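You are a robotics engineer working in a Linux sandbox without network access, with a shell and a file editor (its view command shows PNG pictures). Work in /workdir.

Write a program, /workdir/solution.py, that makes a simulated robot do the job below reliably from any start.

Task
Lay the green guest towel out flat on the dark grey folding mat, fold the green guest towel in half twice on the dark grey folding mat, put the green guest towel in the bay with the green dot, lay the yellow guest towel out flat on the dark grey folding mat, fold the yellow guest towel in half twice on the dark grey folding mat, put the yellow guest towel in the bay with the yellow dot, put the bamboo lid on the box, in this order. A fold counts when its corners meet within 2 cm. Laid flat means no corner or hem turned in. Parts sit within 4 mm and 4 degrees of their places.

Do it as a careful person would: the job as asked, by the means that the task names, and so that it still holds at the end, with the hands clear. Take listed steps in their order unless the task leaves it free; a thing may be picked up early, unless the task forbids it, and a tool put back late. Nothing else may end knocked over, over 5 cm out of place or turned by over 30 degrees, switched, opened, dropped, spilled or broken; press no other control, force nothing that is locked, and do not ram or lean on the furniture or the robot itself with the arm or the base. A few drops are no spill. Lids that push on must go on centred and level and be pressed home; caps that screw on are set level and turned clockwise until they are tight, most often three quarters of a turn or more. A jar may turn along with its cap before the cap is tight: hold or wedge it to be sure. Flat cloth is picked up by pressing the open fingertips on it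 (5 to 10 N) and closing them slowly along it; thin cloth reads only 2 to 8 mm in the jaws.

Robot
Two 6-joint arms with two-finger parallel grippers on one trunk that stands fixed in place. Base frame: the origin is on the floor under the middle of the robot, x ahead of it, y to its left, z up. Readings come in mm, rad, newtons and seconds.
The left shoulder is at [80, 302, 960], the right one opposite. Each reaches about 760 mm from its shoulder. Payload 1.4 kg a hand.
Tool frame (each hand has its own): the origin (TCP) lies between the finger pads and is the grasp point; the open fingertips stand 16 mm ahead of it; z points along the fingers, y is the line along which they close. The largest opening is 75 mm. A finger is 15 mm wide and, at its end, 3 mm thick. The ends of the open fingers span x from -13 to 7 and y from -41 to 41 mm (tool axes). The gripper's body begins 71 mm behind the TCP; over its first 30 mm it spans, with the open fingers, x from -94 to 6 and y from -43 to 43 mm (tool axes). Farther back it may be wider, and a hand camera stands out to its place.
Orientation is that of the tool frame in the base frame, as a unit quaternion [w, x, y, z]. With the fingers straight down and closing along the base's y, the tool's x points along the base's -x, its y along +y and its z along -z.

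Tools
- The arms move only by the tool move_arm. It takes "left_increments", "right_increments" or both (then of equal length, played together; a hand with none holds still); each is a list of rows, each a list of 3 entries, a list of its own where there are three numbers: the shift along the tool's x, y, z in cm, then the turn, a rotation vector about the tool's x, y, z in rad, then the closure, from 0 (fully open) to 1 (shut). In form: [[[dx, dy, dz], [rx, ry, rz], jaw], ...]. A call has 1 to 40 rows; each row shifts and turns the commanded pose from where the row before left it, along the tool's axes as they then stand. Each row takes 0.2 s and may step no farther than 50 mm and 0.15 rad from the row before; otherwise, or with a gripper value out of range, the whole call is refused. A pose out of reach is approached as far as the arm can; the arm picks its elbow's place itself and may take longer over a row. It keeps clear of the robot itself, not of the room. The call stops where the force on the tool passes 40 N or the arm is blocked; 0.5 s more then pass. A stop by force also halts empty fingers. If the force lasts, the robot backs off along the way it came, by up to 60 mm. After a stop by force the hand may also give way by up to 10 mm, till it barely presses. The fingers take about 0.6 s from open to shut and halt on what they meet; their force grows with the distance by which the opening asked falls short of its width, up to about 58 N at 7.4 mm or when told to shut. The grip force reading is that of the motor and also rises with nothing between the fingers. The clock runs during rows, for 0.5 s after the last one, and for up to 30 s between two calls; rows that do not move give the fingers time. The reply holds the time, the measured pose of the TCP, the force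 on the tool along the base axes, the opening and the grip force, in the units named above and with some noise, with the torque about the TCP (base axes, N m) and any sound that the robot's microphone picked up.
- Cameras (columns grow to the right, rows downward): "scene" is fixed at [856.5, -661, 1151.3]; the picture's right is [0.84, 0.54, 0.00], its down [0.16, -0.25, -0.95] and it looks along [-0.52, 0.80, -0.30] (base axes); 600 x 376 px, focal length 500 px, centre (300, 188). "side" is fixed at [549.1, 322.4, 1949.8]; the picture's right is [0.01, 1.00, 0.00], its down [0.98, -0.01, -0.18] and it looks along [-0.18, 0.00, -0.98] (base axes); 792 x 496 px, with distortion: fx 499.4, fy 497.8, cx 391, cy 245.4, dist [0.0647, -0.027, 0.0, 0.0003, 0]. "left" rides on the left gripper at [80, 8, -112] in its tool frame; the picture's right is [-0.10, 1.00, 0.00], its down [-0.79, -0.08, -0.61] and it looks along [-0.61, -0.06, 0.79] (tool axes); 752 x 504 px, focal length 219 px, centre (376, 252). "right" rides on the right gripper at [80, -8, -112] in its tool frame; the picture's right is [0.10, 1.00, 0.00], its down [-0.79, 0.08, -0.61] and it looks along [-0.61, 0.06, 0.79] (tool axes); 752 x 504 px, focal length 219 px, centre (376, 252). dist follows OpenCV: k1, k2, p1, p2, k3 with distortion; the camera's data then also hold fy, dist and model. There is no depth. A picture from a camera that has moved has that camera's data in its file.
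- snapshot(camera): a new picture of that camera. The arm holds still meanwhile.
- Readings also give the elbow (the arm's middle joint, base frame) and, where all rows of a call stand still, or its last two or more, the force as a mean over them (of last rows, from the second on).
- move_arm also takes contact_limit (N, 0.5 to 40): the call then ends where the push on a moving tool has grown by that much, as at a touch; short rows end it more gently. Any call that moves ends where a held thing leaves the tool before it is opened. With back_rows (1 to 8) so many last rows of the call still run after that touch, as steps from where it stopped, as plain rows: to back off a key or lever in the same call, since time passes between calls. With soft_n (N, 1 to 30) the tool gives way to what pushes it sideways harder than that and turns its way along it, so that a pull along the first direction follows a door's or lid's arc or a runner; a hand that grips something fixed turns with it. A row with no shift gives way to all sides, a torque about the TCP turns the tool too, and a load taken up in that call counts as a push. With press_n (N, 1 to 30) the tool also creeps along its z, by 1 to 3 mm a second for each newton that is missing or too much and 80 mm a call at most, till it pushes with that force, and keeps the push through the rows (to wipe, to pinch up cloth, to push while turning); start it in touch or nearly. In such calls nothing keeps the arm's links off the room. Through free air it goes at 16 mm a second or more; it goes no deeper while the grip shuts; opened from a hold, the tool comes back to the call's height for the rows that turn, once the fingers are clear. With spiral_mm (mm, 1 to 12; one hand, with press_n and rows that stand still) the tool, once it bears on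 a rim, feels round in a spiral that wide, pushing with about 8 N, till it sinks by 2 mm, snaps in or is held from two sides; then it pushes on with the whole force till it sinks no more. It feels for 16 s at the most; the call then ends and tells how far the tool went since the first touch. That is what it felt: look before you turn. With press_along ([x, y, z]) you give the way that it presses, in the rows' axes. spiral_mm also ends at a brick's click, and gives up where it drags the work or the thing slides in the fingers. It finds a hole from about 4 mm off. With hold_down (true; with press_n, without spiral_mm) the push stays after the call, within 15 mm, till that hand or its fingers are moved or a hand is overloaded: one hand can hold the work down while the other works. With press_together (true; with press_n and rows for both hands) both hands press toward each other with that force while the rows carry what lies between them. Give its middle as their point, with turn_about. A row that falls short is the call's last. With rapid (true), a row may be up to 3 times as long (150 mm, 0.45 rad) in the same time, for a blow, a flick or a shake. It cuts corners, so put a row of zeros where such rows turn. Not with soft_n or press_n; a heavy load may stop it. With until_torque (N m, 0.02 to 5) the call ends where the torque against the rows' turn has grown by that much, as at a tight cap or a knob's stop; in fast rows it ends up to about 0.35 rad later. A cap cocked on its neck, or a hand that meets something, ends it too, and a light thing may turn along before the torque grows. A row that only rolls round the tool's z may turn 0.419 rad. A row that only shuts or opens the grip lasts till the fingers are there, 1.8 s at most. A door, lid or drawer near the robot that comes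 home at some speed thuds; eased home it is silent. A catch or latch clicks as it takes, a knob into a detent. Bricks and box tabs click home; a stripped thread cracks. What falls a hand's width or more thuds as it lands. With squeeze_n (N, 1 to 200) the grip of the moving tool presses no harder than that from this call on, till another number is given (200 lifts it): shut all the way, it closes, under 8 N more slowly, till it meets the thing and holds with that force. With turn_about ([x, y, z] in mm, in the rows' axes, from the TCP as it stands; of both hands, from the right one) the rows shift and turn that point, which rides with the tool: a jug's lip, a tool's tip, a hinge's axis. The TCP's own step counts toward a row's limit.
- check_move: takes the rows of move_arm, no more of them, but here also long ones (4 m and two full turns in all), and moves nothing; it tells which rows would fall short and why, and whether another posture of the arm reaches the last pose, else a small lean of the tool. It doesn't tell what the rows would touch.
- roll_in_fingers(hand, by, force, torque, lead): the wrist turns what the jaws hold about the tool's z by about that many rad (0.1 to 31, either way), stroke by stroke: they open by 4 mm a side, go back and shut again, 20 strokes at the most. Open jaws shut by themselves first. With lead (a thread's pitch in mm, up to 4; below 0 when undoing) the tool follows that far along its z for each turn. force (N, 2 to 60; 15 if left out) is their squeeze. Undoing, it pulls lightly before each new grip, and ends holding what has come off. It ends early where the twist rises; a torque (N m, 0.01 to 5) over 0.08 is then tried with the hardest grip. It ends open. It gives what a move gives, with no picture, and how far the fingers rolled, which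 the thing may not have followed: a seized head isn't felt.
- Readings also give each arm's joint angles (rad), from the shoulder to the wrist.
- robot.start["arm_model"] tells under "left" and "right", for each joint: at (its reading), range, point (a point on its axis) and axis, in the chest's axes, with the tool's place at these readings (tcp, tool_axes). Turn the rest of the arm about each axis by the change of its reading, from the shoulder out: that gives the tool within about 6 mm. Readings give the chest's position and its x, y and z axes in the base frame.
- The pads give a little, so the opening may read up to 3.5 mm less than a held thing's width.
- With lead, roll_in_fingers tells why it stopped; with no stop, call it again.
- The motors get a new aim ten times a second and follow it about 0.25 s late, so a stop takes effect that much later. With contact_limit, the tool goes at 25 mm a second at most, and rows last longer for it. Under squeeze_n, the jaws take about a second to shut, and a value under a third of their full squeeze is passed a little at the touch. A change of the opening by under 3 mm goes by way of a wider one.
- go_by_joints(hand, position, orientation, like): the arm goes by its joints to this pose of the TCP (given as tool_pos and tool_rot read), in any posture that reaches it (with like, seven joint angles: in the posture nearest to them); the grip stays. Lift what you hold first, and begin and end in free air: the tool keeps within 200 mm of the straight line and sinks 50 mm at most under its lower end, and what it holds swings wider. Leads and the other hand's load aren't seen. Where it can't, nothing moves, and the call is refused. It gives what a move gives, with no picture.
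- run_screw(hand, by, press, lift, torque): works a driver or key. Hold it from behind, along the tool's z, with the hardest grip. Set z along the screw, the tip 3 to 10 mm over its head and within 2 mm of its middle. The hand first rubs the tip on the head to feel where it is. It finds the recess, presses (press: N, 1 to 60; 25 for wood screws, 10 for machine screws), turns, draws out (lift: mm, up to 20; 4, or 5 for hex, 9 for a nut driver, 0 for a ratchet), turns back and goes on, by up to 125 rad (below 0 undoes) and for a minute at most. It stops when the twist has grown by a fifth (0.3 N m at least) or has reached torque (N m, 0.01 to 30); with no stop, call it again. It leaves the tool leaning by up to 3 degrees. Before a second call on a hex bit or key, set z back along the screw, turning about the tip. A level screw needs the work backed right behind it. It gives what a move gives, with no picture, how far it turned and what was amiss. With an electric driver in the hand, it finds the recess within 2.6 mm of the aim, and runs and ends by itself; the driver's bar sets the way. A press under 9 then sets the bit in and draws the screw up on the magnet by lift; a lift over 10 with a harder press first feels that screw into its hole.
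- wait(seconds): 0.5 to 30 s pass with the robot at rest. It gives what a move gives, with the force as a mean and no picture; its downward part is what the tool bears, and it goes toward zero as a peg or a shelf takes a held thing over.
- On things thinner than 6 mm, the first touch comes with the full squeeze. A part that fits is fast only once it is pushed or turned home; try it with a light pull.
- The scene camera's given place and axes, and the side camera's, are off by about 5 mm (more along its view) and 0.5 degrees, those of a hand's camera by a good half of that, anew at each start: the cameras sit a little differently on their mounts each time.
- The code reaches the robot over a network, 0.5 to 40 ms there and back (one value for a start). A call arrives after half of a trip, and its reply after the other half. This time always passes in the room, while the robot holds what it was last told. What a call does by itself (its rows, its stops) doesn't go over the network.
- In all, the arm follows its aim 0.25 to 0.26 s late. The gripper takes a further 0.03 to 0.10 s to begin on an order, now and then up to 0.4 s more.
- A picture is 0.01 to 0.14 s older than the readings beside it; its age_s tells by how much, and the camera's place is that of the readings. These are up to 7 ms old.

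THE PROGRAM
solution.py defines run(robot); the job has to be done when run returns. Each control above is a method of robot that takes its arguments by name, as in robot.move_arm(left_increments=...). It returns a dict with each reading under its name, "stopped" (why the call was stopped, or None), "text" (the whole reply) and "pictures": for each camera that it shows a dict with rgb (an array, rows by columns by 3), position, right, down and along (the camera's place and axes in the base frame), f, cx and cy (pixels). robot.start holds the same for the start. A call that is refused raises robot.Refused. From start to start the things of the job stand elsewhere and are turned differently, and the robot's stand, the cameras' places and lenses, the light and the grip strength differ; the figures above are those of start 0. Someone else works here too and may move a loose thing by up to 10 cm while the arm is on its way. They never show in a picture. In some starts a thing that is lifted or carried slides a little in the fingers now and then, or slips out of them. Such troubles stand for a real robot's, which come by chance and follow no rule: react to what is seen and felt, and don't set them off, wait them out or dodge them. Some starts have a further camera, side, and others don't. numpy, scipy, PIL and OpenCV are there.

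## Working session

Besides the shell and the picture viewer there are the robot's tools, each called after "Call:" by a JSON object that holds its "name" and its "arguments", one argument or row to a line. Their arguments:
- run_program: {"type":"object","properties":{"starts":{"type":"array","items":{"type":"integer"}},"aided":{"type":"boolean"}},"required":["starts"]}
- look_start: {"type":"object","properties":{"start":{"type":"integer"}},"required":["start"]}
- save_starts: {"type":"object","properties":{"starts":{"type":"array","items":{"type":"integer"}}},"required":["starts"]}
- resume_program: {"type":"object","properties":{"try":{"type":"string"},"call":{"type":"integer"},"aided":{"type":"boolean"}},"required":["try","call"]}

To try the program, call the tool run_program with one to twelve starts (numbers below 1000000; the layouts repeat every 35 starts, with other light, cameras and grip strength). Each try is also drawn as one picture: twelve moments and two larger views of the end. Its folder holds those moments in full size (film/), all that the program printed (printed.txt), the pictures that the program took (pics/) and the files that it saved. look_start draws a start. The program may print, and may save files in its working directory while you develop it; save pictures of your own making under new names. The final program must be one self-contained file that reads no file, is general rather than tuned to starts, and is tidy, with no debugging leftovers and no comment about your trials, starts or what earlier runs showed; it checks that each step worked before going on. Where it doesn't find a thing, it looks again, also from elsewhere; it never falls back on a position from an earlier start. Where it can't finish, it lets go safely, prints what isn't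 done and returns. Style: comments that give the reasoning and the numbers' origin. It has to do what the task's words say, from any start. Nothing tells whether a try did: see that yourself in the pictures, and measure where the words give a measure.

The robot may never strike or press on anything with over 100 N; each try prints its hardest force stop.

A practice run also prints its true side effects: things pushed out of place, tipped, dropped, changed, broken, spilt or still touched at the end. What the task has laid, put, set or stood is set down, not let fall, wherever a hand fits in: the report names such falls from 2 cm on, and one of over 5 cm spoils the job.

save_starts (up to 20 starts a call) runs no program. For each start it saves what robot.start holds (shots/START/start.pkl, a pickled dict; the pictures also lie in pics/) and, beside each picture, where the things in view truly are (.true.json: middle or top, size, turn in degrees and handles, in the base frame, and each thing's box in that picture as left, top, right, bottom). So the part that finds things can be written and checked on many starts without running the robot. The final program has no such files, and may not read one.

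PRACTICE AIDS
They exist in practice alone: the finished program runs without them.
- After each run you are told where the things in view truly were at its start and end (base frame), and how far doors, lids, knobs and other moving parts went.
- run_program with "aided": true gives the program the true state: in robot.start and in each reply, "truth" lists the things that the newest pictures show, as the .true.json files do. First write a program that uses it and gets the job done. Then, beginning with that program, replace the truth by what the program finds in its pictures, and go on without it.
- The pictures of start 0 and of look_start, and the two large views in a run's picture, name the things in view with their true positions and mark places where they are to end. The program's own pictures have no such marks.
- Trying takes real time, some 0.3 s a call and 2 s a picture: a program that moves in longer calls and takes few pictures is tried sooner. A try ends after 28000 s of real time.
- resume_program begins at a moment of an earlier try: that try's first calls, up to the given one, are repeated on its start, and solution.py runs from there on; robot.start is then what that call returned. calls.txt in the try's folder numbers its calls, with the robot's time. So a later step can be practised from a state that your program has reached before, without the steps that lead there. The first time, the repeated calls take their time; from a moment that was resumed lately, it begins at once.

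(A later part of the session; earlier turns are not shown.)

```bash
cd /workdir && cat src/g_flat.py
```

```text
# ---------------------------------------------------------------------------------------------
# Laying a towel flat
# ---------------------------------------------------------------------------------------------

PINCH_WIDTH = 55.0      # surely raises a pleat that the pads can take
# The pleats of lower layers are lower, so the narrowest pinch that holds takes the top layer alone.
PEEL = dict(widths=(32.0, 41.0, PINCH_WIDTH), height=3.0, push=5.5)
HOLDING = 1.5           # shut jaws read less than this unless they hold cloth, which reads 2 mm or more
ROUNDS = 15             # looks at a towel in one try at laying it flat
ELBOW_ROOM = 55.0       # round a flat towel, for the fingertip that stands beside it in the second fold
STRETCH_MOST = 330.0    # the diagonal, less the two pinches
SPAN = 255.0            # the side of a flat towel's outline, which takes in the cloth's thickness


class Grip:
    """A place to pinch a towel: at a corner, or on a hem."""

    def __init__(self, spot, inward, corner):
        self.spot, self.inward, self.corner = spot, inward, corner

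    @classmethod
    def at_corner(cls, corner):
        """So far in that both open fingertips are on the cloth."""
        depth = np.clip(33 / np.tan(corner.angle / 2), 28, 55)
        return cls(corner.tip + depth * corner.inward, corner.inward, True)

    @classmethod
    def on_top(cls, tip, hems, end):
        """At the corner of a folded towel's top layer."""
        return cls(tip - 22 * (hems + end), -unit(hems + end), True)

    @classmethod
    def on_hem(cls, shape, index):
        inward = np.cross(UP, unit(shape.at(index + 6) - shape.at(index - 6)))
        return cls(shape.at(index) + 28 * inward, inward, False)


def grip_choices(shape):
    """Ways to take the towel up, each with the odds that it helps.

    Hung from two neighbouring corners a towel falls open. Hung from a corner and a point of its hem it
    shows two such corners when laid down, and hung from anywhere its lowest point is a corner.
    """
    choices = []
    count = len(shape.outline)
    for corner in shape.corners:
        grip = Grip.at_corner(corner)
        choices.append((0.06 * corner.odds + 0.002, [grip]))
        for other in shape.corners:
            run = (other.index - corner.index) % count * SPACING
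            if other is not corner and run < count * SPACING / 2 and 120 < dist(corner.tip, other.tip) < 1.1 * TOWEL:
                neighbours = 0.15 + 0.85 * np.exp(-((run - TOWEL) / (25 if run > TOWEL else 55)) ** 2)
                choices.append((corner.odds * other.odds * neighbours, [grip, Grip.at_corner(other)]))
        for way in (-1, 1):
            run = shape.hem(corner, way)
            # A straight hem of a side's length ends at the next corner, however rumpled that may look.
            choices += [(0.9 * corner.odds, [grip, Grip.at_corner(other)]) for other in shape.corners
                        if abs(wrap(corner.index + way * run - other.index, count)) < 16 and 205 < dist(corner.tip, other.tip) < 275]
            run = min(run, 100) - 6
            if run * SPACING > 90:
                choices.append((0.3 * corner.odds * ramp(run * SPACING, 30, 170), [grip, Grip.on_hem(shape, corner.index + way * run)]))
    return choices


def standing(stands, height, **rest):
    """stands: {arm: (spot, R)}. The waypoints with the fingertips this high over the spots."""
    return {arm: Way(touching(spot, R, height), R, **rest) for arm, (spot, R) in stands.items()}


class Spreader(Watcher):
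    """Pinches towels, hangs them from one hand or two, and lays them down."""

    random = np.random.default_rng(0)
    failed = ()         # the grips tried since a towel was last laid down

    def stances(self, arm, grip, leans=(0.15,)):
        """The ways in which a hand can stand on a grip: cost, yaw and orientation. A corner is best pinched across."""
        found = []
        for yaw in bearing(grip.inward) + np.arange(-6, 6) * np.pi / 6:
            if abs(wrap(yaw - arm.outward(grip.spot))) < 2:
                for lean in {level_lean(arm, grip.spot, yaw, self.blocks, PINCH_WIDTH, lean) for lean in leans} - {None}:
                    askew = abs(wrap(yaw - bearing(grip.inward), np.pi)) * grip.corner
                    found.append((0.6 * askew + 0.5 * abs(lean - 0.15), yaw, facing(yaw, lean)))
        return found

    def touch_down(self, stands, start, height, push):
        """Lower the hands from start until they bear on the cloth with push. Returns how high each one stands.

        Near its shoulder an arm is so stiff that a few unforeseen layers would make 40 N: so it goes in steps
        worth 12 N, and stays where the cloth holds it up.
        """
        levels, going = dict.fromkeys(stands, start), list(stands)
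        while going:
            for arm in going:
                levels[arm] = max(height, levels[arm] - 12 * arm.give())
            try:
                self.move({arm: standing(stands, levels[arm], push=push)[arm] for arm in going}, step=9, rest=1)
            except Trouble as trouble:
                # After a stop by force the hand barely presses: it takes up the push again where it is.
                self.note("touch", str(trouble))
                levels.update({arm: max(levels[arm], min(arm.tip[2] - TABLE - 2, levels[arm] + 12)) for arm in going})
                self.move({arm: standing(stands, levels[arm], push=push)[arm] for arm in going}, step=9, rest=1)
            held = {arm: arm.tip[2] - TABLE - 4 for arm in going}
            going = [arm for arm in going if levels[arm] > max(height, held[arm])]
            levels.update({arm: max(levels[arm], level) for arm, level in held.items()})
        return levels

    def pinch(self, stands, widths=(PINCH_WIDTH,), exact=False, height=0.0, push=PINCH_PUSH):
        """Press the open fingertips on the cloth, close them along it and lift a little. A hand that has caught nothing
        tries again with the next of the widths. Returns where they touched."""
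        def over(rise, **rest):
            return {arm: standing(empty, levels[arm] + rise, **rest)[arm] for arm in empty}

        self.reach(standing(stands, height + 70, width=widths[0]))
        for arm in stands:
            self.look(arm)          # calibrates the arm in this very posture
        start, empty, touched = height + (16 if exact else 30), stands, {}
        for width in widths:
            self.insist(standing(empty, start, width=width), step=30)
            self.settle(empty, 1.0 if exact else 4.0)
            levels = self.touch_down(empty, start, height, push)
            touched.update({arm: arm.tip for arm in empty})
            # A row that moves a little lasts 0.2 s; one that only shuts would wait for the fingers.
            self.insist(over(-0.3, width=0, push=push), over(0, width=0, push=push / 2), rows=6, rest=1)
            self.insist(over(12, push=0), rows=2)
            self.note("caught", width, [(arm.name[0], arm.width) for arm in empty])
            empty = {arm: stand for arm, stand in empty.items() if arm.width < HOLDING}
            if not empty:
                return touched
        raise Slip("the fingers have not caught the towel")

    def insist(self, ways, instead=None, **options):
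        """Move; cloth that shifts between the fingers can end a call, which is then made once more."""
        try:
            self.move(ways, **options)
        except Trouble as trouble:
            self.note("closing", str(trouble))
            self.move(instead or ways, **options)

    def check_hold(self, arms):
        if any(arm.width < HOLDING for arm in arms):
            raise Slip("the towel is not in the fingers")

    def release(self, arms, width=45.0):
        """Open, and draw the fingers back along themselves, then up."""
        self.move({arm: Way(width=width) for arm in arms}, rest=1)
        self.move({arm: [Way(p := arm.goal[0] - 35 * arm.goal[1][:, 2]), Way(p + 50 * UP)] for arm in arms}, step=30)

    def let_go(self):
        """After a mishap: lower what is still held onto the mat, open, and rise."""
        holding = [arm for arm in self.arms if arm.jaw > 0.9 and arm.width > HOLDING]
        for ways in ({arm: Way(at(arm.goal[0], min(arm.goal[0][2], TABLE + 45)), push=0) for arm in holding},
                     {arm: Way(width=PINCH_WIDTH, push=0) for arm in self.arms},
                     {arm: Way(at(arm.goal[0] + 30 * unit(arm.goal[0] - self.other(arm).goal[0]), max(arm.goal[0][2], 870)))
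                      for arm in self.arms}):
            with contextlib.suppress(Trouble):
                if ways:
                    self.move(ways, step=30, rest=1)

    def recover(self, trouble):
        self.note("trouble", str(trouble))
        if isinstance(trouble, Snag):
            with contextlib.suppress(Trouble):
                self.pull_off(trouble.arm)
        self.let_go()

    def pull_off(self, caught):
        """Free a finger that a towel clings to: the other hand takes the hanging cloth and pulls it off.
        Where it takes it, and how the caught hand is turned, differs from try to try."""
        other = self.other(caught)
        top = self.work.point(-10, 0, 300)
        below = top - self.random.uniform(140, 190) * UP
        above, beside = facing(caught.outward(top), 0.8), facing(other.outward(top), 1.3)
        self.reach({caught: Way(top - TIP * above[:, 2], above, 0), other: Way(below - 120 * at(beside[:, 2], 0), beside, OPEN)})
        self.move({other: Way(below + 10 * at(beside[:, 2], 0))}, step=25, rest=2)
        self.move({other: Way(width=0)}, rest=1)
        self.move({caught: Way(width=OPEN)})
        if other.width < HOLDING:
            return
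        # The soft arms pull with 30 N when told to stand 200 mm farther apart than the cloth allows.
        left, turn = heading(self.work.yaw + np.pi / 2), self.random.uniform(0, 1.2)
        self.move({arm: Way(self.work.point(-10, 220 * arm.side, 170), tipped(facing(self.work.yaw - turn * arm.side), -arm.side * left, 0.9))
                   for arm in self.arms}, step=12, rest=1)
        self.move({arm: Way(p := self.work.point(-20, 125 * arm.side, 170), arm.downward(p)) for arm in self.arms})

    def pair(self, middle, yaw, apart, turns, roll=0.0):
        """Both hands with their fingertips to the left and right of middle, in a frame that faces along yaw.

        turns are the hands' yaws in that frame; roll leans them ahead. They lean apart as far as they need to.
        """
        frame = rot(UP * yaw)
        for tilt in np.arange(0.1, 0.85, 0.1):
            ways = {}
            for arm in self.arms:
                tips = middle + frame[:, 1] * arm.side * apart / 2
                R = frame @ rot([0, -roll, 0]) @ rot([-arm.side * tilt, 0, 0]) @ facing(turns[arm])
                R = arm.leaned(tips - TIP * R[:, 2], R)
                ways[arm] = Way(tips - TIP * R[:, 2], R)
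            if arms_gap(*(arm_balls(arm, way.p, way.R) for arm, way in ways.items())) > 8:
                return ways
        raise Trouble("the hands would be too close")

    def move_pair(self, poses, **options):
        self.move({arm: [ways[arm] for ways in poses] for arm in self.arms}, **options)

    def pair_options(self, grips):
        """The ways for both hands to take two grips so that the towel will hang untwisted, best first.

        Each holds: cost, the gap between the arms, the stands, the yaw of the pair of hands, the side of them
        on which the towel lies, and each hand's yaw in that frame when it pinches and when the towel hangs.
        """
        found = []
        for taken in (dict(zip(self.arms, grips)), dict(zip(self.arms, grips[::-1]))):
            yaw = bearing(taken[self.left].spot - taken[self.right].spot) - np.pi / 2
            swing = wrap(self.work.yaw - yaw)
            if abs(swing) > 2.1:
                continue
            # The towel keeps its face up, so it will lie on that side of the hands on which it lies now.
            side = np.sign(sum(grip.inward for grip in grips) @ heading(yaw)) or 1
            options = {}
            for arm, grip in taken.items():
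                inward = bearing(vec(side, -arm.side * grip.corner))
                options[arm] = []
                for cost, hand_yaw, R in self.stances(arm, grip, (0.15, 0.45, 0.7)):
                    ahead = arm.outward(self.work.point(0, 100 * arm.side)) - self.work.yaw
                    wanted = wrap(hand_yaw - bearing(grip.inward) + inward - ahead)
                    turn = np.clip(wanted, -1.45, 1.45)
                    options[arm].append((cost + abs(wanted - turn), arm_balls(arm, touching(grip.spot, R), R),
                                         (grip.spot, R), (hand_yaw - yaw, ahead + turn)))
            for left, right in itertools.product(*options.values()):
                stands, turns = (dict(zip(self.arms, values)) for values in zip(left[2:], right[2:]))
                found.append((left[0] + right[0] + 0.3 * abs(swing), arms_gap(left[1], right[1]), stands, yaw, side, turns))
        return sorted(found, key=lambda option: option[0])

    def hoisting(self, stands, yaw, turns, top):
        """The poses by which both hands lift what they have pinched and bring it to top, side by side."""
        spots = [spot for spot, _ in stands.values()]
        middle, apart = at(np.mean(spots, 0), TABLE + 85), min(dist(*spots), 175)
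        swing = wrap(self.work.yaw - yaw)
        poses = [standing(stands, 85, width=0, push=0)]
        for t in np.linspace(0, 1, 3 + int(abs(swing) / 0.35))[1:]:
            p = at(middle + (top - middle) * t, middle[2] + (top - middle)[2] * min(1, 1.6 * t))
            poses.append(self.pair(p, yaw + swing * t, apart,
                                   {arm: last + (1 - t) * wrap(first - last) for arm, (first, last) in turns.items()}))
        return poses

    def hang_from_two(self, grips):
        """Pinch, lift, draw the towel taut between the hands and lay it over the work square.
        Returns False if the hands cannot take these grips."""
        # What hangs below the fingers: a side less the pinch from two corners, else up to most of the diagonal.
        length = 205 if all(grip.corner for grip in grips) else 260
        top = self.work.point(-20, 0, length + 45)
        least = 8
        for _, gap, stands, yaw, side, turns in self.pair_options(grips):
            if gap > least:
                with contextlib.suppress(Trouble):
                    poses = self.hoisting(stands, yaw, turns, top)
                    # Friction may leave each hand some 6 mm nearer to the other.
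                    nearer = {arm: (spot + 6 * unit(stands[self.other(arm)][0] - spot), R) for arm, (spot, R) in stands.items()}
                    if self.route(standing(stands, 70, width=PINCH_WIDTH), [standing(nearer, 0, push=PINCH_PUSH)] + poses):
                        break
                self.note("refused", gap)
                least = max(least + 2, min(gap, 60) + 6)        # try one with more room
        else:
            return False
        self.pinch(stands, **PEEL)
        self.move_pair(poses, step=35)
        turns = {arm: last for arm, (_, last) in turns.items()}
        # The arms are soft: they stay behind their command once the cloth is taut.
        for apart in np.arange(dist(self.left.tip, self.right.tip) + 20, STRETCH_MOST, 20):
            self.move(self.pair(top, self.work.yaw, apart, turns), rest=1)
            self.check_hold(self.arms)
            reached = dist(self.left.tip, self.right.tip)
            if reached < apart - 22:
                break
        self.note("taut", reached, apart, side)
        way = -side * heading(self.work.yaw)
        for shift in (0, 15, 30, 50):
            end = self.work.p + 97 * way + shift * unit(self.mat.p - self.work.p)
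            poses = [self.pair(p, self.work.yaw, reached + 8, turns) for p in laying_path(end, way, length)]
            if self.allows({arm: [ways[arm] for ways in poses] + [Way(width=45)] for arm in self.arms}):
                break
        self.move_pair(poses, step=30)
        self.check_hold(self.arms)
        self.release(self.arms)
        return True

    def pinch_with_one(self, grips):
        """Pinch the first of these grips that a hand reaches, and return that arm; None if there is none."""
        for grip in grips:
            options = [(cost + dist(grip.spot, arm.foot) / 200 + 0.3 * abs(wrap(yaw - arm.outward(grip.spot))), arm, R)
                       for arm in self.arms for cost, yaw, R in self.stances(arm, grip)]
            for _, arm, R in sorted(options, key=lambda option: option[0])[:8]:
                stands = {arm: (grip.spot, R)}
                if self.route(standing(stands, 70, width=PINCH_WIDTH), [standing(stands, 0, push=PINCH_PUSH)]):
                    self.pinch(stands, **PEEL)
                    return arm
        return None

    def trail(self, arm, end=None, way=None):
        """Lift what the hand holds and lay it out along way, so that a corner trails; by default across the work
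        square toward the shoulder."""
        if end is None:
            way = -heading(self.work.yaw - arm.side * 0.9)
            end = self.work.p + 130 * way
        rise = 300 if self.box.covers(arm.tip) else 200
        path = [arm.nearer(p + TIP * UP, 1.1) for p in [at(arm.tip, TABLE + rise)] + laying_path(end, way, 310, slide=10)]
        self.move({arm: [Way(p, arm.downward(p)) for p in path]}, step=35)
        self.check_hold([arm])
        self.release([arm])

    def ranked(self, colour, choices, whim):
        """The choices of grips, best first. Near the other towel the fingers would take both, and what has just failed
        would fail again. whim varies the order, lest a round that leads nowhere repeat."""
        def odds(choice):
            crowded = any(self.apart_from_other(colour, grip.spot) < 45 for grip in choice[1])
            again = sum(all(any(dist(grip.spot, old.spot) < 10 for old in grips) for grip in choice[1]) and len(grips) == len(choice[1])
                        for grips in self.failed)
            return choice[0] * self.random.lognormal(0, whim) * 0.01 ** (crowded + again)

        return [grips for _, grips in sorted(choices, key=odds, reverse=True)]

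    def lay_out(self, grips):
        """Take the towel up by one grip or two and lay it down. False if they are out of reach."""
        self.note("choice", 0, [(g.spot, g.corner) for g in grips])
        if len(grips) == 2:
            return self.hang_from_two(grips)
        if arm := self.pinch_with_one(grips):
            self.trail(arm)
        return arm is not None

    def spread(self, colour, shape, whim, doubled):
        """One round of taking the towel up and laying it down; one that lies doubled, by one corner only."""
        choices = [choice for choice in grip_choices(shape) if len(choice[1]) == 1 or not doubled]
        for grips in self.ranked(colour, choices, whim):
            self.failed = (*self.failed, grips)
            if self.lay_out(grips):
                self.failed = ()
                return
        raise Trouble("no hand reaches the towel")

    def drag(self, spot, shift, width=0.0, push=3.0):
        """Press the fingertips on the cloth and slide it along; open ones stand across the way."""
        stop = spot + shift + 10 * unit(shift)      # the hand trails its command by about a centimetre while it rubs
        options = [(dist(spot, arm.foot) / 200 + abs(lean) + (2 * abs(wrap(yaw - bearing(shift), np.pi)) if width else abs(turn)),
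                    arm, facing(yaw, lean))
                   for arm in self.arms for turn in np.arange(-1.5, 1.6, 0.25) for yaw in [arm.outward(spot) + turn]
                   for lean in [level_lean(arm, stop, yaw, self.blocks, width)]
                   if lean is not None and can_stand(arm, touching(spot, facing(yaw, lean)), facing(yaw, lean), self.blocks, width, push)]
        for _, arm, R in sorted(options, key=lambda option: option[0])[:8]:
            stands = {arm: (spot, R)}
            if route := self.route(standing(stands, 70, width=width), [standing(stands, 0, push=push), standing({arm: (stop, R)}, 0)]):
                break
        else:
            raise Trouble("no hand reaches the towel")
        self.move(route, rest=1)
        self.move(standing(stands, 20), step=30)
        self.settle([arm], 3.0)
        level = self.touch_down(stands, 20, 0, push)[arm]
        self.move({arm: Way(touching(stop, R, level))}, step=12, rest=1)
        self.move({arm: [Way(arm.goal[0] - 10 * unit(shift), push=0), Way(touching(spot + shift, R, 70))]}, step=30)

    def intrusion(self, margin):
        """The way out, and how deep each point of the waiting towel's outline is in the work square and this margin."""
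        outline = self.outlines.get(self.waiting, np.zeros((0, 3)))
        away = -self.boxward(self.mat) * self.mat.R[:, 1]
        return away, (TOWEL / 2 + margin - (outline - self.work.p) @ away) * self.work.covers(outline, margin)

    def make_room(self, whim):
        """Get the waiting towel out of the way: slide it a little, or lay it out, long and narrow, along the mat's edge."""
        self.outlines.pop(self.waiting)
        try:
            shape = self.towel(self.waiting)
        except Lost:
            return                  # it lies under the other one
        away, depths = self.intrusion(ELBOW_ROOM)
        self.note("room", self.waiting, shape, depths.max())
        deepest = shape.outline[depths > depths.max() - 15].mean(0)
        if depths.max() > 45:
            way = self.mat.R[:, 0] * -np.sign(self.mat.R[0, 0])
            end = self.mat.p + (MAT[1] - 75) * away + 150 * way
            while end[0] < 295:     # nearer than this, the hand would meet the robot
                end = end - 5 * way
            choices = [choice for choice in grip_choices(shape) if len(choice[1]) == 1]
            if arm := self.pinch_with_one([grip for grip, in self.ranked(self.waiting, choices, whim)]):
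                self.trail(arm, end, way)
                self.places[self.waiting] = end - 130 * way
                self.outlines.pop(self.waiting)
                return
        if depths.max() > 0:
            self.drag(deepest + 30 * unit(away + unit(shape.middle - deepest)), away * min(depths.max() + 10, 70), OPEN)

    def smooth(self, shape, tips):
        """Slack shows as two corners being too near each other: draw out the corner that is most so."""
        short = slack(tips)
        spans = tips[:, None] - tips
        pulls = (spans * (short / np.maximum(np.linalg.norm(spans, axis=2), 1))[..., None]).sum(1)
        k = np.linalg.norm(pulls, axis=1).argmax()
        self.drag(tips[k] + 24 * unit(shape.middle - tips[k]), unit(pulls[k]) * (short[k].max() + 5))

    def lay_flat(self, colour):
        """Returns the corners of the flat towel."""
        areas, slacks, clearings = [], [], 0
        for _ in range(ROUNDS):
            try:
                shape = self.towel(colour)
                tips = shape.square()
                self.note("shape", colour, shape, tips)
                margin = ELBOW_ROOM if tips is not None or not areas else 10
                if clearings < 5 and self.intrusion(margin)[1].max(initial=0) > 10:
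                    clearings += 1
                    self.make_room(0.1 * clearings)
                    continue
                if tips is not None:
                    way = self.work.p - shape.middle
                    astray = not (shape.whole and self.mat.covers(tips).all() and self.box.gap(tips) > 30)
                    if np.linalg.norm(way) > (12 if astray else 65):
                        # Pulled by its leading edge, it stays flat.
                        self.drag(shape.middle + 90 * unit(way), unit(way) * min(np.linalg.norm(way), 90), OPEN)
                        continue
                    slacks.append(slack(tips).sum())
                    gaining = len(slacks) < 3 or slacks[-1] < 0.85 * slacks[-3]
                    if slack(tips).max() < (6 if gaining else 10) and self.mat.covers(tips).all():
                        return tips
                    if gaining:
                        self.smooth(shape, tips)
                        continue
                # Pinched through both layers, a towel that lies doubled is laid down doubled again and again.
                areas.append(shape.area / TOWEL ** 2)
                doubled = (len(areas) >= 3 and np.ptp(areas[-3:]) < 0.07 and areas[-1] < 0.7) or shape.folded()
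                slacks = []
                self.places[colour] = self.work.p
                self.spread(colour, shape, min(0.06 * len(areas), 0.6), doubled)
            except Lost:
                raise
            except Trouble as trouble:
                self.recover(trouble)
        raise Trouble(f"the {colour} towel does not lie flat")


def slack(tips):
    """By how much each two of four corners are nearer to each other than those of a flat towel."""
    flat = SPAN * np.sqrt([np.roll((0, 1, 2, 1), k) for k in range(4)])
    return np.maximum(flat - np.linalg.norm(tips[:, None] - tips, axis=2), 0)


def laying_path(end, way, length, slide=35.0):
    """Fingertip places that lay down a cloth hanging by length. They follow an arc that sets out level, so the
    lower hem is dragged from the moment it meets the table and cannot curl under."""
    steps = ((-50, length + 25), (0, length), (0.3 * length, 0.9 * length), (0.6 * length, 0.72 * length),
             (0.9 * length, 0.44 * length), (length + slide / 2, 35), (length + slide, 12))
    return [at(end + way * (x - length - slide), TABLE + z) for x, z in steps]
```

```bash
cd /workdir && cat src/h_fold.py
```

```text
# ---------------------------------------------------------------------------------------------
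# Folding
# ---------------------------------------------------------------------------------------------

# A towel lifted along its middle line hangs in two equal halves, and is folded once it is laid down on
# one of them. Rows: how far short of the crest's place, the fingertips' height, the hand's roll. The long
# drag keeps the hems from curling under, and the roll turns the pinch the way the crest will lie.
FOLD_PATH = ((205, 130, 0.2), (175, 106, 0.3), (125, 86, 0.45), (75, 56, 0.7), (35, 28, 0.9), (0, 18, 0.9))
FIRST_BIAS = 8.0        # makes up for the hands landing some 4 mm short, and leaves the lower half a little longer
# Layers lie 6 mm apart, so in the second fold the outer one falls short by some 18 mm at the end that is turned.
# A slightly slanted first fold lets it stick out there beforehand, which shares that among the two ends.
FIRST_SLANT = 3.5

# The second fold turns one end of the strip over onto the other, which keeps its layers from slipping.
# Rows: share of the way, the fingertips' height, share of the roll.
TURN_PATH = ((0.12, 60, 0.5), (0.35, 95, 1.5), (0.55, 100, 2.1), (0.75, 78, 2.0), (0.95, 45, 1.5), (1, 30, 1))
TURN_ROLL = 0.55
END_WIDTH = 56.0
END_FLAP = 39.0         # from the end to the inner fingertip: a shorter flap slips out, a longer one stays bent back
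END_DEPTH = 45.0        # from the hems, whose corners matter; the creased side follows by itself
END_TILT = 0.2          # with one fingertip on the layers, this brings the other one down onto the mat
END_EXTRA = 7.5         # the turned end is carried this much beyond its place, as it falls back when it is let go
# Measured along the way of the turn and toward the hems: how far the pinch draws the resting end along, and how far
# the inner layer's corner comes to lie from the outer one's.
END_DRAWN, END_STAGGER = vec(-21.5, 5.3), vec(17, 0)
LAYER = 6.0             # height of one layer


class Folder(Spreader):
    """Folds a flat towel in half twice."""

    tolerance = 0.0         # how far apart the corners may be found in the present try

    def first_fold(self, colour, tips):
        """Each hand takes the middle of a side; the crest is laid toward the robot."""
        middles = (tips + np.roll(tips, -1, 0)) / 2
        options = []
        for k in range(4):
            across = unit(middles[k] - middles[k - 2])
            ahead = np.cross(across, UP)
            stands = {}
            for arm, edge in zip(self.arms, (middles[k], middles[k - 2])):
                spot = edge - 22 * arm.side * across + FIRST_BIAS * ahead
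                yaw = bearing(-arm.side * across)
                lean = level_lean(arm, spot, yaw, self.blocks, PINCH_WIDTH, 0.3)
                if lean is not None:
                    stands[arm] = spot, facing(yaw, lean)
            if len(stands) == 2:
                options.append((wrap(self.work.yaw - bearing(ahead)), stands))
        for swing, stands in sorted(options, key=lambda option: abs(option[0])):
            crest, poses = self.doubling(stands, swing)
            if poses:
                break
        else:
            raise Trouble("the hands do not reach the towel's sides")
        strip = Block(crest + TOWEL / 4 * heading(self.work.yaw), self.work.yaw, (TOWEL / 4, SPAN / 2), TABLE)
        with contextlib.suppress(Trouble):
            slant = FIRST_SLANT * self.end_stand(colour, strip)[0].side * heading(self.work.yaw - swing)
            stands = {arm: (spot + arm.side * slant, R) for arm, (spot, R) in stands.items()}
        self.pinch(stands, exact=True)
        self.note("pinched", stands)
        self.move_pair(poses, step=25)
        self.check_hold(stands)
        # Drawn out level, the lower fingers do not lift the crest again.
        self.move({arm: Way(width=35) for arm in stands}, rest=1)
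        self.move({arm: Way(arm.goal[0] - 25 * heading(self.work.yaw) + 4 * UP) for arm in stands}, step=12)
        self.move({arm: [Way(p := arm.goal[0] - 15 * arm.goal[1][:, 2]), Way(p + 50 * UP)] for arm in stands}, step=30)
        self.places[colour] = strip.p

    def find_strip(self, colour):
        """The strip, x to its hems, and for its left (1) and right (-1) end the corners of its upper and lower half."""
        shape = self.towel(colour, close=True)
        strip, filled = shape.rectangle(self.work.yaw)
        self.note("folded", colour, 1, shape, strip, filled)
        if abs(strip.half[0] * 2 - 135) > 20 or abs(strip.half[1] * 2 - 258) > 20 or abs(filled - 1) > 0.1:
            raise Trouble("the first fold is not even")
        hems, left, ends = strip.R[:, 0], strip.R[:, 1], {}
        for side in (1, -1):
            upper, *tips = self.open_corners(colour, strip.point(*strip.half * (1, side), 2 * LAYER), hems, side * left, LAYER)
            ends[side] = np.array([upper, max(tips, key=lambda tip: dist(tip, upper))])
            self.note("apart", dist(*ends[side]), 0)
        # A shift of the upper half along the strip shows only at the end that it uncovers.
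        shift = sum(side * min(side * (upper - lower) @ left, 0) for side, (upper, lower) in ends.items())
        for upper, lower in ends.values():
            lower += ((upper - lower) @ left - shift) * left
        return strip, ends

    def outer_corner(self, colour, view, near, outward, layers):
        """The corner of the towel's outline that points outward near that place; the place itself if none is seen."""
        with contextlib.suppress(Trouble):
            shape = towel_shape([view], colour, Block(near, self.work.yaw, (130, 130), TABLE), self.blocks, 5 * layers)
            for corner in shape.corners:
                if dist(corner.tip, near) < 25 and corner.inward @ unit(outward) < -0.85 and not corner.hidden:
                    return corner.tip
        return near

    def doubling(self, stands, swing):
        """The place for the crest, as near to that in the work square as the rolled hands have room, and the poses
        that lift the cloth at the stands, turn it by swing and lay it down there. No poses if there is no room."""
        middle = np.mean([spot for spot, _ in stands.values()], 0)
        way, turn = -heading(self.work.yaw), rot(UP * swing)
        wanted = self.work.p + 100 * way
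        while wanted[0] < 375:      # the rolled hands need this much room behind them
            wanted = wanted - 5 * way

        def laying(crest, short, height, roll):
            return standing({arm: (crest - short * way + turn @ (spot - middle), tipped(turn @ R, -way, roll))
                             for arm, (spot, R) in stands.items()}, height)

        def has_room(crest):
            return all(can_stand(arm, end.p - back * end.R[:, 2], end.R, self.blocks, OPEN)
                       for short in (0, -25) for arm, end in laying(crest, short, *FOLD_PATH[-1][1:]).items()
                       for back in (0, 15))

        shifts = [short * -way + beside * np.cross(UP, way) for short in range(0, 131, 10) for beside in range(-90, 91, 10)]
        for crest in itertools.islice(filter(has_room, wanted + sorted(shifts, key=np.linalg.norm)), 0, 30, 5):
            poses = [standing(stands, 125, width=0, push=0)] + [laying(crest, *row) for row in FOLD_PATH]
            if self.route(standing(stands, 70, width=PINCH_WIDTH), [standing(stands, 0, push=PINCH_PUSH)] + poses):
                return crest, poses
        return wanted, None

    def end_stand(self, colour, strip):
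        """The hand that turns an end of the strip, its stand there and its orientation before it is tipped. Each hand
        can only turn the far end toward its own side: the other way round its wrist would have to lean too much."""
        options = []
        for arm in self.arms:
            way = arm.side * strip.R[:, 1]
            spot = strip.point(strip.half[0] - END_DEPTH, 0) + (END_FLAP - END_WIDTH / 2 - strip.half[1]) * way
            crowded = self.apart_from_other(colour, spot - END_WIDTH / 2 * way) < 20
            for lean in {level_lean(arm, spot, strip.yaw, self.blocks, END_WIDTH, lean) for lean in (0, 0.3, 0.6)} - {None}:
                options.append((abs(lean) + 3 * crowded + 2 * (arm.side != self.boxward(self.work)), arm, way, spot, facing(strip.yaw, lean)))
        for _, arm, way, spot, R in sorted(options, key=lambda option: option[0]):
            stands = {arm: (spot, tipped(R, way, END_TILT))}
            over, away = turning(spot, spot + (2 * strip.half[1] - 2 * END_FLAP + 10) * way, R)
            if self.route(standing(stands, 70, width=END_WIDTH),
                          [standing(stands, 0, push=PINCH_PUSH)] + [{arm: pose} for pose in over + away]):
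                return arm, stands, R
        raise Trouble("no hand reaches an end of the strip")

    def second_fold(self, colour, strip, ends, arm, stands, R):
        """One hand pinches an end of the strip, one fingertip on it and one beyond it, and lays it on the other end.
        Returns the stack, x to its hems, and the direction of its open end."""
        way, hems = axes = np.array([arm.side * strip.R[:, 1], strip.R[:, 0]])
        touched = self.pinch(stands, [END_WIDTH], exact=True, height=3, push=8)[arm]
        if arm.width < 5:       # the doubled flap is four thicknesses of 2 mm
            raise Slip("the end of the strip is not wholly in the fingers")
        # The inner fingertip has drawn the whole strip along with it, and lifts the flap between it and the end.
        flap, beside = axes @ (touched - ends[-arm.side].mean(0)) + (END_WIDTH / 2, 0)
        resting = ends[arm.side] + END_DRAWN @ axes
        # The more the hand leans, the farther short of the hems the flap falls.
        offset = vec(END_EXTRA - flap, beside + 20 * (R[:, 2] @ hems - 0.3)) @ axes
        start = arm.tip
        self.move({arm: turning(start, resting.mean(0) + offset, R)[0][:-2]}, step=20, rest=1)
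        outer = max(resting, key=lambda tip: tip @ way)
        resting = resting + ((self.outer_corner(colour, self.look(arm), outer, way + hems, 2) - outer) @ way) * way
        over, away = turning(start, resting.mean(0) + offset, R)
        self.note("stage", "top", arm, way, hems, resting.mean(0), outer)
        self.move({arm: over[-2:]}, step=20)
        self.settle([arm], 2.5)
        self.check_hold([arm])
        self.note("end", arm, way, flap, arm.tip - touched)
        self.move({arm: away[0]}, rest=1)
        self.move({arm: away[1:]}, step=11)
        self.places[colour] = strip.p + TOWEL / 5 * way
        stack, way = self.find_stack(colour, strip.yaw, way)
        corner = at(stack.point(stack.half[0] - 3, 0) + stack.half[1] * way, TABLE + 4.3 * LAYER)
        corners = self.open_corners(colour, corner, stack.R[:, 0], way, 2 * LAYER)
        self.note("resting", resting)
        # The resting corners may be hidden now; where they are reckoned to lie is good to about 3 mm.
        apart = farthest([*corners, *(tip + 3 * unit(at(corners.mean(0) - tip, 0)) for tip in resting)])
        self.note("apart", apart, self.tolerance)
        if apart > self.tolerance:
            raise Uneven(apart, [Grip.on_top(corners[0], stack.R[:, 0], way)])
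        return stack, way

    def find_stack(self, colour, yaw, way):
        shape = self.towel(colour, close=True)
        stack, filled = shape.rectangle(yaw)
        way = stack.R[:, 1] * np.sign(stack.R[:, 1] @ way)
        self.note("folded", colour, 2, shape, stack, filled)
        self.note("layers", colour, stack.R[:, 0], way, "F2")
        if np.abs(stack.half * 2 - 131).max() > 25 or abs(filled - 1) > 0.14:
            raise Trouble("the second fold is not even")
        return stack, way

    def open_corners(self, colour, corner, hems, end, drop):
        """The corners that show near that one, of which the lower ones lie by about drop below it. From a little
        outside, each layer's edge shows as a dark band; where that is out of reach, it is looked at from farther in."""
        boxed = self.box.covers(corner)
        for outward, height in itertools.product((12, 0, -20, -45), (215, 190) if boxed else (175,)):
            with contextlib.suppress(Trouble):
                view = self.peer(corner - 10 * (hems + end), (outward + 10) * (hems + end), height)
                self.note("closeup", colour, corner, hems, end, boxed, drop, outward)
                corners = Closeup(view, colour, corner, hems, end, boxed).corners(drop)
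                self.note("corners", corners)
                return corners
        raise Trouble("the folded towel's corners cannot be made out")

    def fold_twice(self, colour, tips):
        """Returns the stack, x to its hems, and the direction of its open end. A strip that would make an uneven stack
        is refused at once, while it is still easy to open."""
        self.first_fold(colour, tips)
        for _ in range(3):
            strip, ends = self.find_strip(colour)
            arm, stands, R = self.end_stand(colour, strip)
            apart = unevenness(strip, ends, arm.side)
            self.note("strip", strip, ends, arm.side, apart)
            if apart > self.tolerance:
                raise Uneven(apart, [Grip.on_top(upper, strip.R[:, 0], side * strip.R[:, 1]) for side, (upper, _) in ends.items()])
            try:
                return self.second_fold(colour, strip, ends, arm, stands, R)
            except Slip as slip:
                self.recover(slip)
        raise Trouble("the fingers do not catch the end of the strip")


def unevenness(strip, ends, side):
    """How far apart the two corners of either end will lie after the second fold; side is the end that will rest."""
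    resting, turned = ((upper - lower) @ np.c_[side * strip.R[:, 1], strip.R[:, 0]] for upper, lower in (ends[side], ends[-side]))
    return max(np.linalg.norm(resting), np.linalg.norm(END_STAGGER + turned * (-0.8, 0.8)))     # the layers slip as they turn


def turning(start, end, R):
    """The waypoints that carry a pinched end from start over to end, and those that then draw the fingers out of it."""
    way = unit(at(end - start, 0))

    def pose(spot, height, roll, width):
        rolled = tipped(R, -way, roll * TURN_ROLL)
        return Way(touching(spot, rolled, height), rolled, width, 0)

    return ([pose(start + (end - start) * share, height, roll, 0) for share, height, roll in TURN_PATH],
            [pose(end + beyond * way, height, roll, 40) for beyond, height, roll in ((0, 30, 1), (32, 44, 0.7), (70, 64, 0.4), (73, 105, 0))])
```

```bash
cd /workdir && cat src/i_pack.py
```

```text
# ---------------------------------------------------------------------------------------------
# Box and lid
# ---------------------------------------------------------------------------------------------

STACK_WIDTH, STACK_FLAP = 66.0, 50.0        # as END_WIDTH and END_FLAP, for twice as many layers
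STACK_ASIDE = 28.0                          # from the middle of the open end toward the corners
STACK_SKEW = 0.19                           # held off its middle, the stack hangs askew by this angle
# How far short of its place the pinched end is, and how high over the table; the stack hangs by 105 mm.
STOW_PATH = ((72, 108), (50, 86), (22, 61), (0, 34), (0, 26))


def walls(box):
    """The box's sides and its divider."""
    long, short = CASE
    return ([Block(box.point(0, y * (short - WALL / 2)), box.yaw, (long, WALL / 2), BOX_TOP) for y in (-1, 1)]
            + [Block(box.point(x * (long - WALL / 2), 0), box.yaw, (WALL / 2, short), BOX_TOP) for x in (-1, 0, 1)])


def inner_fingertip(stack, end):
    """Where it stands on a stack that is to be taken up, from the stack's middle."""
    return (stack.half[1] - STACK_FLAP) * end + STACK_ASIDE * stack.R[:, 0]


class Packer(Folder):
    """Puts folded towels into the box, and the lid on it."""

    open_corner = None      # of the towel last laid in a bay: the directions of its hems and of its open end

    def bay(self, colour):
        return self.box.point(-BAY if colour == "green" else BAY, 0)

    def find_box(self):
        views = []
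        for turn in (0, 0.35, -0.35):
            views += self.survey(self.box.p, turn)
            with contextlib.suppress(Trouble):
                self.box = self.box_in(views)
                return
        raise Trouble("the box was not found")

    def put_away(self, colour, stack, end):
        """A stack that no hand can take to its bay from where it lies is first slid to the nearest place where one can."""
        self.find_box()
        for _ in range(3):
            if self.stow(colour, stack, end):
                return
            shifts = sorted((self.mat.R @ vec(x, y, 0) for x in range(-120, 121, 40) for y in range(-120, 121, 40)), key=np.linalg.norm)
            for shift in shifts[1:]:
                there = Block(stack.p + shift, stack.yaw, stack.half, TABLE)
                if (self.mat.covers(there.corners()).all() and self.apart_from_other(colour, there.p) > 100
                        and self.stowing(colour, there, end)):
                    break
            else:
                break
            self.note("slide", shift)
            self.drag(stack.p + 20 * unit(shift), shift + 10 * unit(shift), 50, 5)
            self.places[colour] = there.p
            stack, end = self.find_stack(colour, stack.yaw, end)
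        raise Trouble("no hand reaches both the folded towel and its bay")

    def stowing(self, colour, stack, end):
        """The best way to take a stack to its bay, None if there is none: the hand's stand on the stack, its waypoints
        to over the bay, down into it and out again, and the turn from the stack's place to the bay."""
        hems, inner = stack.R[:, 0], inner_fingertip(stack, end)
        spot = stack.p + inner + STACK_WIDTH / 2 * end
        skew = STACK_SKEW * np.sign(np.cross(end, hems)[2])
        options = []
        for arm, yaw in itertools.product(self.arms, (stack.yaw, stack.yaw + np.pi)):
            take = level_lean(arm, spot, yaw, self.blocks, STACK_WIDTH + 8, 0, 8)
            for quarter, ahead in itertools.product(range(4 * (take is not None)), (6, 2, -2)):
                # It lands centred if the pinch comes down 6 mm ahead of its place; the walls may not leave room for that.
                turn = wrap(self.box.yaw + quarter * np.pi / 2 - stack.yaw)
                grip = self.bay(colour) + rot(UP * turn) @ (inner + ahead * end - 5 * hems)
                way = rot(UP * (turn + skew)) @ end
                put = level_lean(arm, grip + 18 * way, yaw + turn + skew, walls(self.box), 45, take, 24)
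                if put is not None:
                    options.append((abs(take) + abs(put) + 0.3 * abs(turn) - 0.03 * ahead, arm, facing(yaw, take),
                                    facing(yaw + turn + skew, put), grip, way, rot(UP * turn)))
        for cost, arm, take, put, grip, way, turn in sorted(options, key=lambda option: option[0]):
            stands = {arm: (spot, tipped(take, -end, END_TILT))}
            over = [Way(touching(spot - 35 * end, take, 70), take, 0, 0), Way(touching(spot - 80 * end, take, 185), take),
                    Way(touching(grip - 72 * way, put, 185), put)]
            down = [Way(touching(grip - short * way, put, height), put) for short, height in STOW_PATH]
            # The inner finger stays while they open, so that the flap can only fall outward.
            out = [Way(touching(grip + beyond * way, put, height), put, 45) for beyond, height in ((18, 26), (26, 86), (26, 136))]
            with self.among(walls(self.box) + [self.lid]):
                if self.route(standing(stands, 70, width=STACK_WIDTH),
                              [standing(stands, 8, push=9)] + [{arm: pose} for pose in over + down + out]):
                    self.note('stow', arm.name, cost, take[:, 2], put[:, 2], turn[0], (grip - self.bay(colour)) @ turn @ end)
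                    return stands, over, down, out, turn
        return None

    def stow(self, colour, stack, end):
        """Pinch the stack's open end as that of the strip before, which locks its four layers together near their
        corners. It hangs from there, and is laid into its bay with the creased side first."""
        stowing = self.stowing(colour, stack, end)
        if stowing is None:
            return False
        stands, over, down, out, turn = stowing
        arm, = stands
        self.pinch(stands, [STACK_WIDTH], height=8, push=9)
        self.places[colour] = self.work.p
        with self.among(walls(self.box)):
            try:
                self.move({arm: over}, step=30, rest=1)
                self.check_hold([arm])
                self.look(arm)
                self.note("over bay", colour, turn @ stack.R[:, 0], turn @ end)
                self.settle([arm], 2.0)
                self.move({arm: down}, step=15)
                self.settle([arm], 3.0)
            except Trouble:
                if arm.width > HOLDING:
                    self.trail(arm)
                raise
            self.open_corner = turn @ stack.R[:, 0], turn @ end
            self.move({arm: out[0]}, rows=4, rest=1)
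            self.move({arm: out[1:]}, step=15)
        self.outlines.pop(colour)
        self.note("stowed", colour, *self.open_corner)
        return True

    def check_bay(self, colour):
        corner = at(self.bay(colour) + 60 * sum(self.open_corner), BOX_FLOOR + 4.3 * LAYER)
        corners = self.open_corners(colour, corner, *self.open_corner, 2 * LAYER)
        self.note("apart", farthest(corners), self.tolerance + 3)
        if farthest(corners) > self.tolerance + 3:
            raise Trouble("the towel's corners have come apart in the bay")

    def take_out(self, colour):
        """Pinch the top layer in the bay, toward its corner, and lay the towel out on the mat."""
        options = [(abs(lean) + dist(spot, arm.foot) / 1000 - out / 25 - 0.5 * (eighth % 2), arm, spot, facing(yaw, lean))
                   for out in (35, 25, 15) for spot in [self.bay(colour) + out * sum(self.open_corner or ())]
                   for arm in self.arms for eighth in range(8) for yaw in [self.box.yaw + eighth * np.pi / 4]
                   for lean in [level_lean(arm, spot, yaw, walls(self.box), PINCH_WIDTH, 0.1, 12)] if lean is not None]
        if not options:
            raise Trouble("no hand reaches into the bay")
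        _, arm, spot, R = min(options, key=lambda option: option[0])
        with self.among(walls(self.box)):
            self.pinch({arm: (spot, R)}, **{**PEEL, "height": 14})
            self.places[colour], self.open_corner = self.work.p, None
            self.trail(arm)

    def find_lid(self, rise=0.0):
        """Look at the lid from above and from the side; if it is not where it was, over the whole table."""
        arm = min(self.arms, key=lambda arm: dist(self.lid.p, arm.foot))
        views = []
        for x, y, z, yaw, lean in ((-20, -90 * arm.side, 230, 0.5 * arm.side, 0.3), (-10, 0, 200, 0, 0.25)):
            p = at(self.lid.p, TABLE + z + rise) + self.work.R @ vec(x, y, 0)
            p = arm.nearer(vec(max(p[0], 280), p[1], p[2]), 0.6)
            self.reach({arm: Way(p, arm.downward(p, self.work.yaw + yaw, lean), OPEN, 0)})
            views.append(self.look(arm))
        try:
            self.lid = self.lid_in(views, Block(self.lid.p, self.lid.yaw, (320, 240), TABLE), rise, [] if rise else [self.box])
        except Trouble:
            if rise:
                raise
            views = [view for y in (-250, 0, 250) for view in self.survey(self.mat.point(0, y))]
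            self.lid = self.lid_in(views, self.whole_table(), 0, [self.box])

    def knob_stands(self, arm, lid, rise=0.0):
        """The hand's poses on the knob, in the lid's frame, that it can reach there: fingertips 5 mm over the plate."""
        poses = []
        for lean in np.arange(-0.3, 0.76, 0.075):
            for turn in (0, np.pi):
                R = facing(turn, lean)
                p = UP * (PLUG + PLATE + 5) - TIP * R[:, 2] + 3 * R[:, 0]
                if all(can_stand(arm, lid.point(*p) + UP * (rise + up), lid.R @ R, [], 45) for up in (0, 45)):
                    poses.append((round(lean, 3), p, R))
        return poses

    def lid_grip(self, rise, target, target_rise):
        """The arm and its pose on the knob with which the lid can be taken to target; None if no arm reaches both."""
        options = [(abs(lean - 0.1) + dist(target.p, arm.foot) / 1000, arm, p, R, goal) for arm in self.arms
                   for lean, p, R in self.knob_stands(arm, self.lid, rise)
                   for goal in (target, Block(target.p, target.yaw + np.pi, CASE, target.top))
                   if any(np.allclose(R, other) for _, _, other in self.knob_stands(arm, goal, target_rise))]
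        return min(options, key=lambda option: option[0])[1:] if options else None

    def move_lid(self, rise, target, target_rise):
        """Carry the lid by its knob, low over the table, from rise to target. False if no arm reaches both."""
        grip = self.lid_grip(rise, target, target_rise)
        if grip is None:
            return False
        arm, p, R, goal = grip
        start = self.lid

        def holding(lid, height, **rest):
            return {arm: Way(lid.point(*p) + UP * height, lid.R @ R, **rest)}

        def beside_box(lid):
            """Next to the box, on the side where that lid is."""
            return Block(self.box.point(0, np.sign(self.box.local(lid.p)[1]) * (2 * CASE[1] + 35)), goal.yaw, CASE, TABLE)

        with self.among([]):
            self.reach(holding(start, rise + 70, width=50))
            self.look(arm)
            self.move(holding(start, rise + 25), step=25)
            self.settle([arm], 1.0)
            self.move(holding(start, rise), rows=3)
            self.settle([arm], 1.5)
            self.move({arm: Way(width=0)}, rest=1)
            self.note("knob", arm.width)
            if not 12 < arm.width < 28:
                raise Trouble("the knob is not in the fingers")
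            try:
                # The arm sags by some 12 mm under the lid.
                self.move(holding(start, rise + 35), step=15)
                if rise:
                    self.move(holding(beside_box(goal), rise + 35), step=20)
                if target_rise:
                    self.move(holding(beside_box(start), 35), step=25)
                    self.move(holding(beside_box(start), target_rise + 35), step=15)
                self.move(holding(goal, target_rise + 35), step=20, rest=1)
                self.settle([arm], 1.0)
                self.look(arm)
                self.note("lifted", arm)
                self.move(holding(goal, target_rise + PLUG + 4), step=10)
                self.settle([arm], 0.7)
                self.note("lifted", arm)
                self.move(holding(goal, target_rise, push=15 if target_rise else 3), rows=5, rest=1)
                self.note("lifted", arm)
            finally:
                # Wherever the carrying ended, the lid is under the hand.
                held_p, held_R = arm.pose
                turn = held_R @ R.T
                self.lid = Block(held_p - turn @ p, bearing(turn[:, 0]), CASE, TABLE + PLUG + PLATE)
                self.lid.top += SEAT * self.box.covers(self.lid.p)
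            self.move({arm: Way(width=50, push=0)}, rest=1)
            self.move(holding(goal, target_rise + 70), step=25)
        return True

    def press_lid(self):
        """Press either end of the lid home with the fingertips. Returns how far each end stands over its seat."""
        heights = []
        seated = BOX_TOP + PLATE - TABLE
        for x in (-130, 130):
            spot = self.box.point(x, 0)
            arm = min(self.arms, key=lambda arm: dist(spot, arm.foot))
            while spot[0] < 285:        # nearer than this, the hand would meet the robot
                spot = spot + 5 * unit(self.box.p - spot)
            stands = {arm: (spot, arm.leaned(at(spot, BOX_TOP + 70), facing(arm.outward(spot), 0.1), 0.3))}
            self.reach(standing(stands, seated + 55, width=0, push=0))
            self.look(arm)
            with self.among([]):
                self.move(standing(stands, seated + 15), step=25)
                self.move(standing(stands, seated + 3, push=12), rows=4, rest=1)
                heights.append(arm.tip[2] - TABLE - seated)
                self.move(standing(stands, seated + 55, push=0), rows=3)
        self.note("pressed", *heights)
        return heights

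    def lid_sits(self):
        heights = self.press_lid()
        self.find_lid(SEAT)
        # A lid whose plug is on the rim stands 8 mm higher.
        return max(heights) < 4.5 and dist(self.lid.p, self.box.p) < 4 and abs(wrap(self.lid.yaw - self.box.yaw, np.pi)) < 0.04

    def put_lid_on(self):
        """Where no arm reaches both the lid and the box, or the lid does not sit, it goes by way of the mat."""
        stopover = Block(self.work.p, self.box.yaw, CASE, TABLE)
        for _ in range(8):
            try:
                if self.box.covers(self.lid.p):
                    if self.lid_sits():
                        return
                    self.move_lid(SEAT, stopover, 0)
                    continue
                self.find_lid()
                if self.lid_grip(0, self.box, SEAT):
                    self.find_box()
                if not (self.move_lid(0, self.box, SEAT) or self.move_lid(0, stopover, 0)):
                    break
            except Trouble as trouble:
                self.recover(trouble)
        raise Trouble("the lid is not on the box")
```

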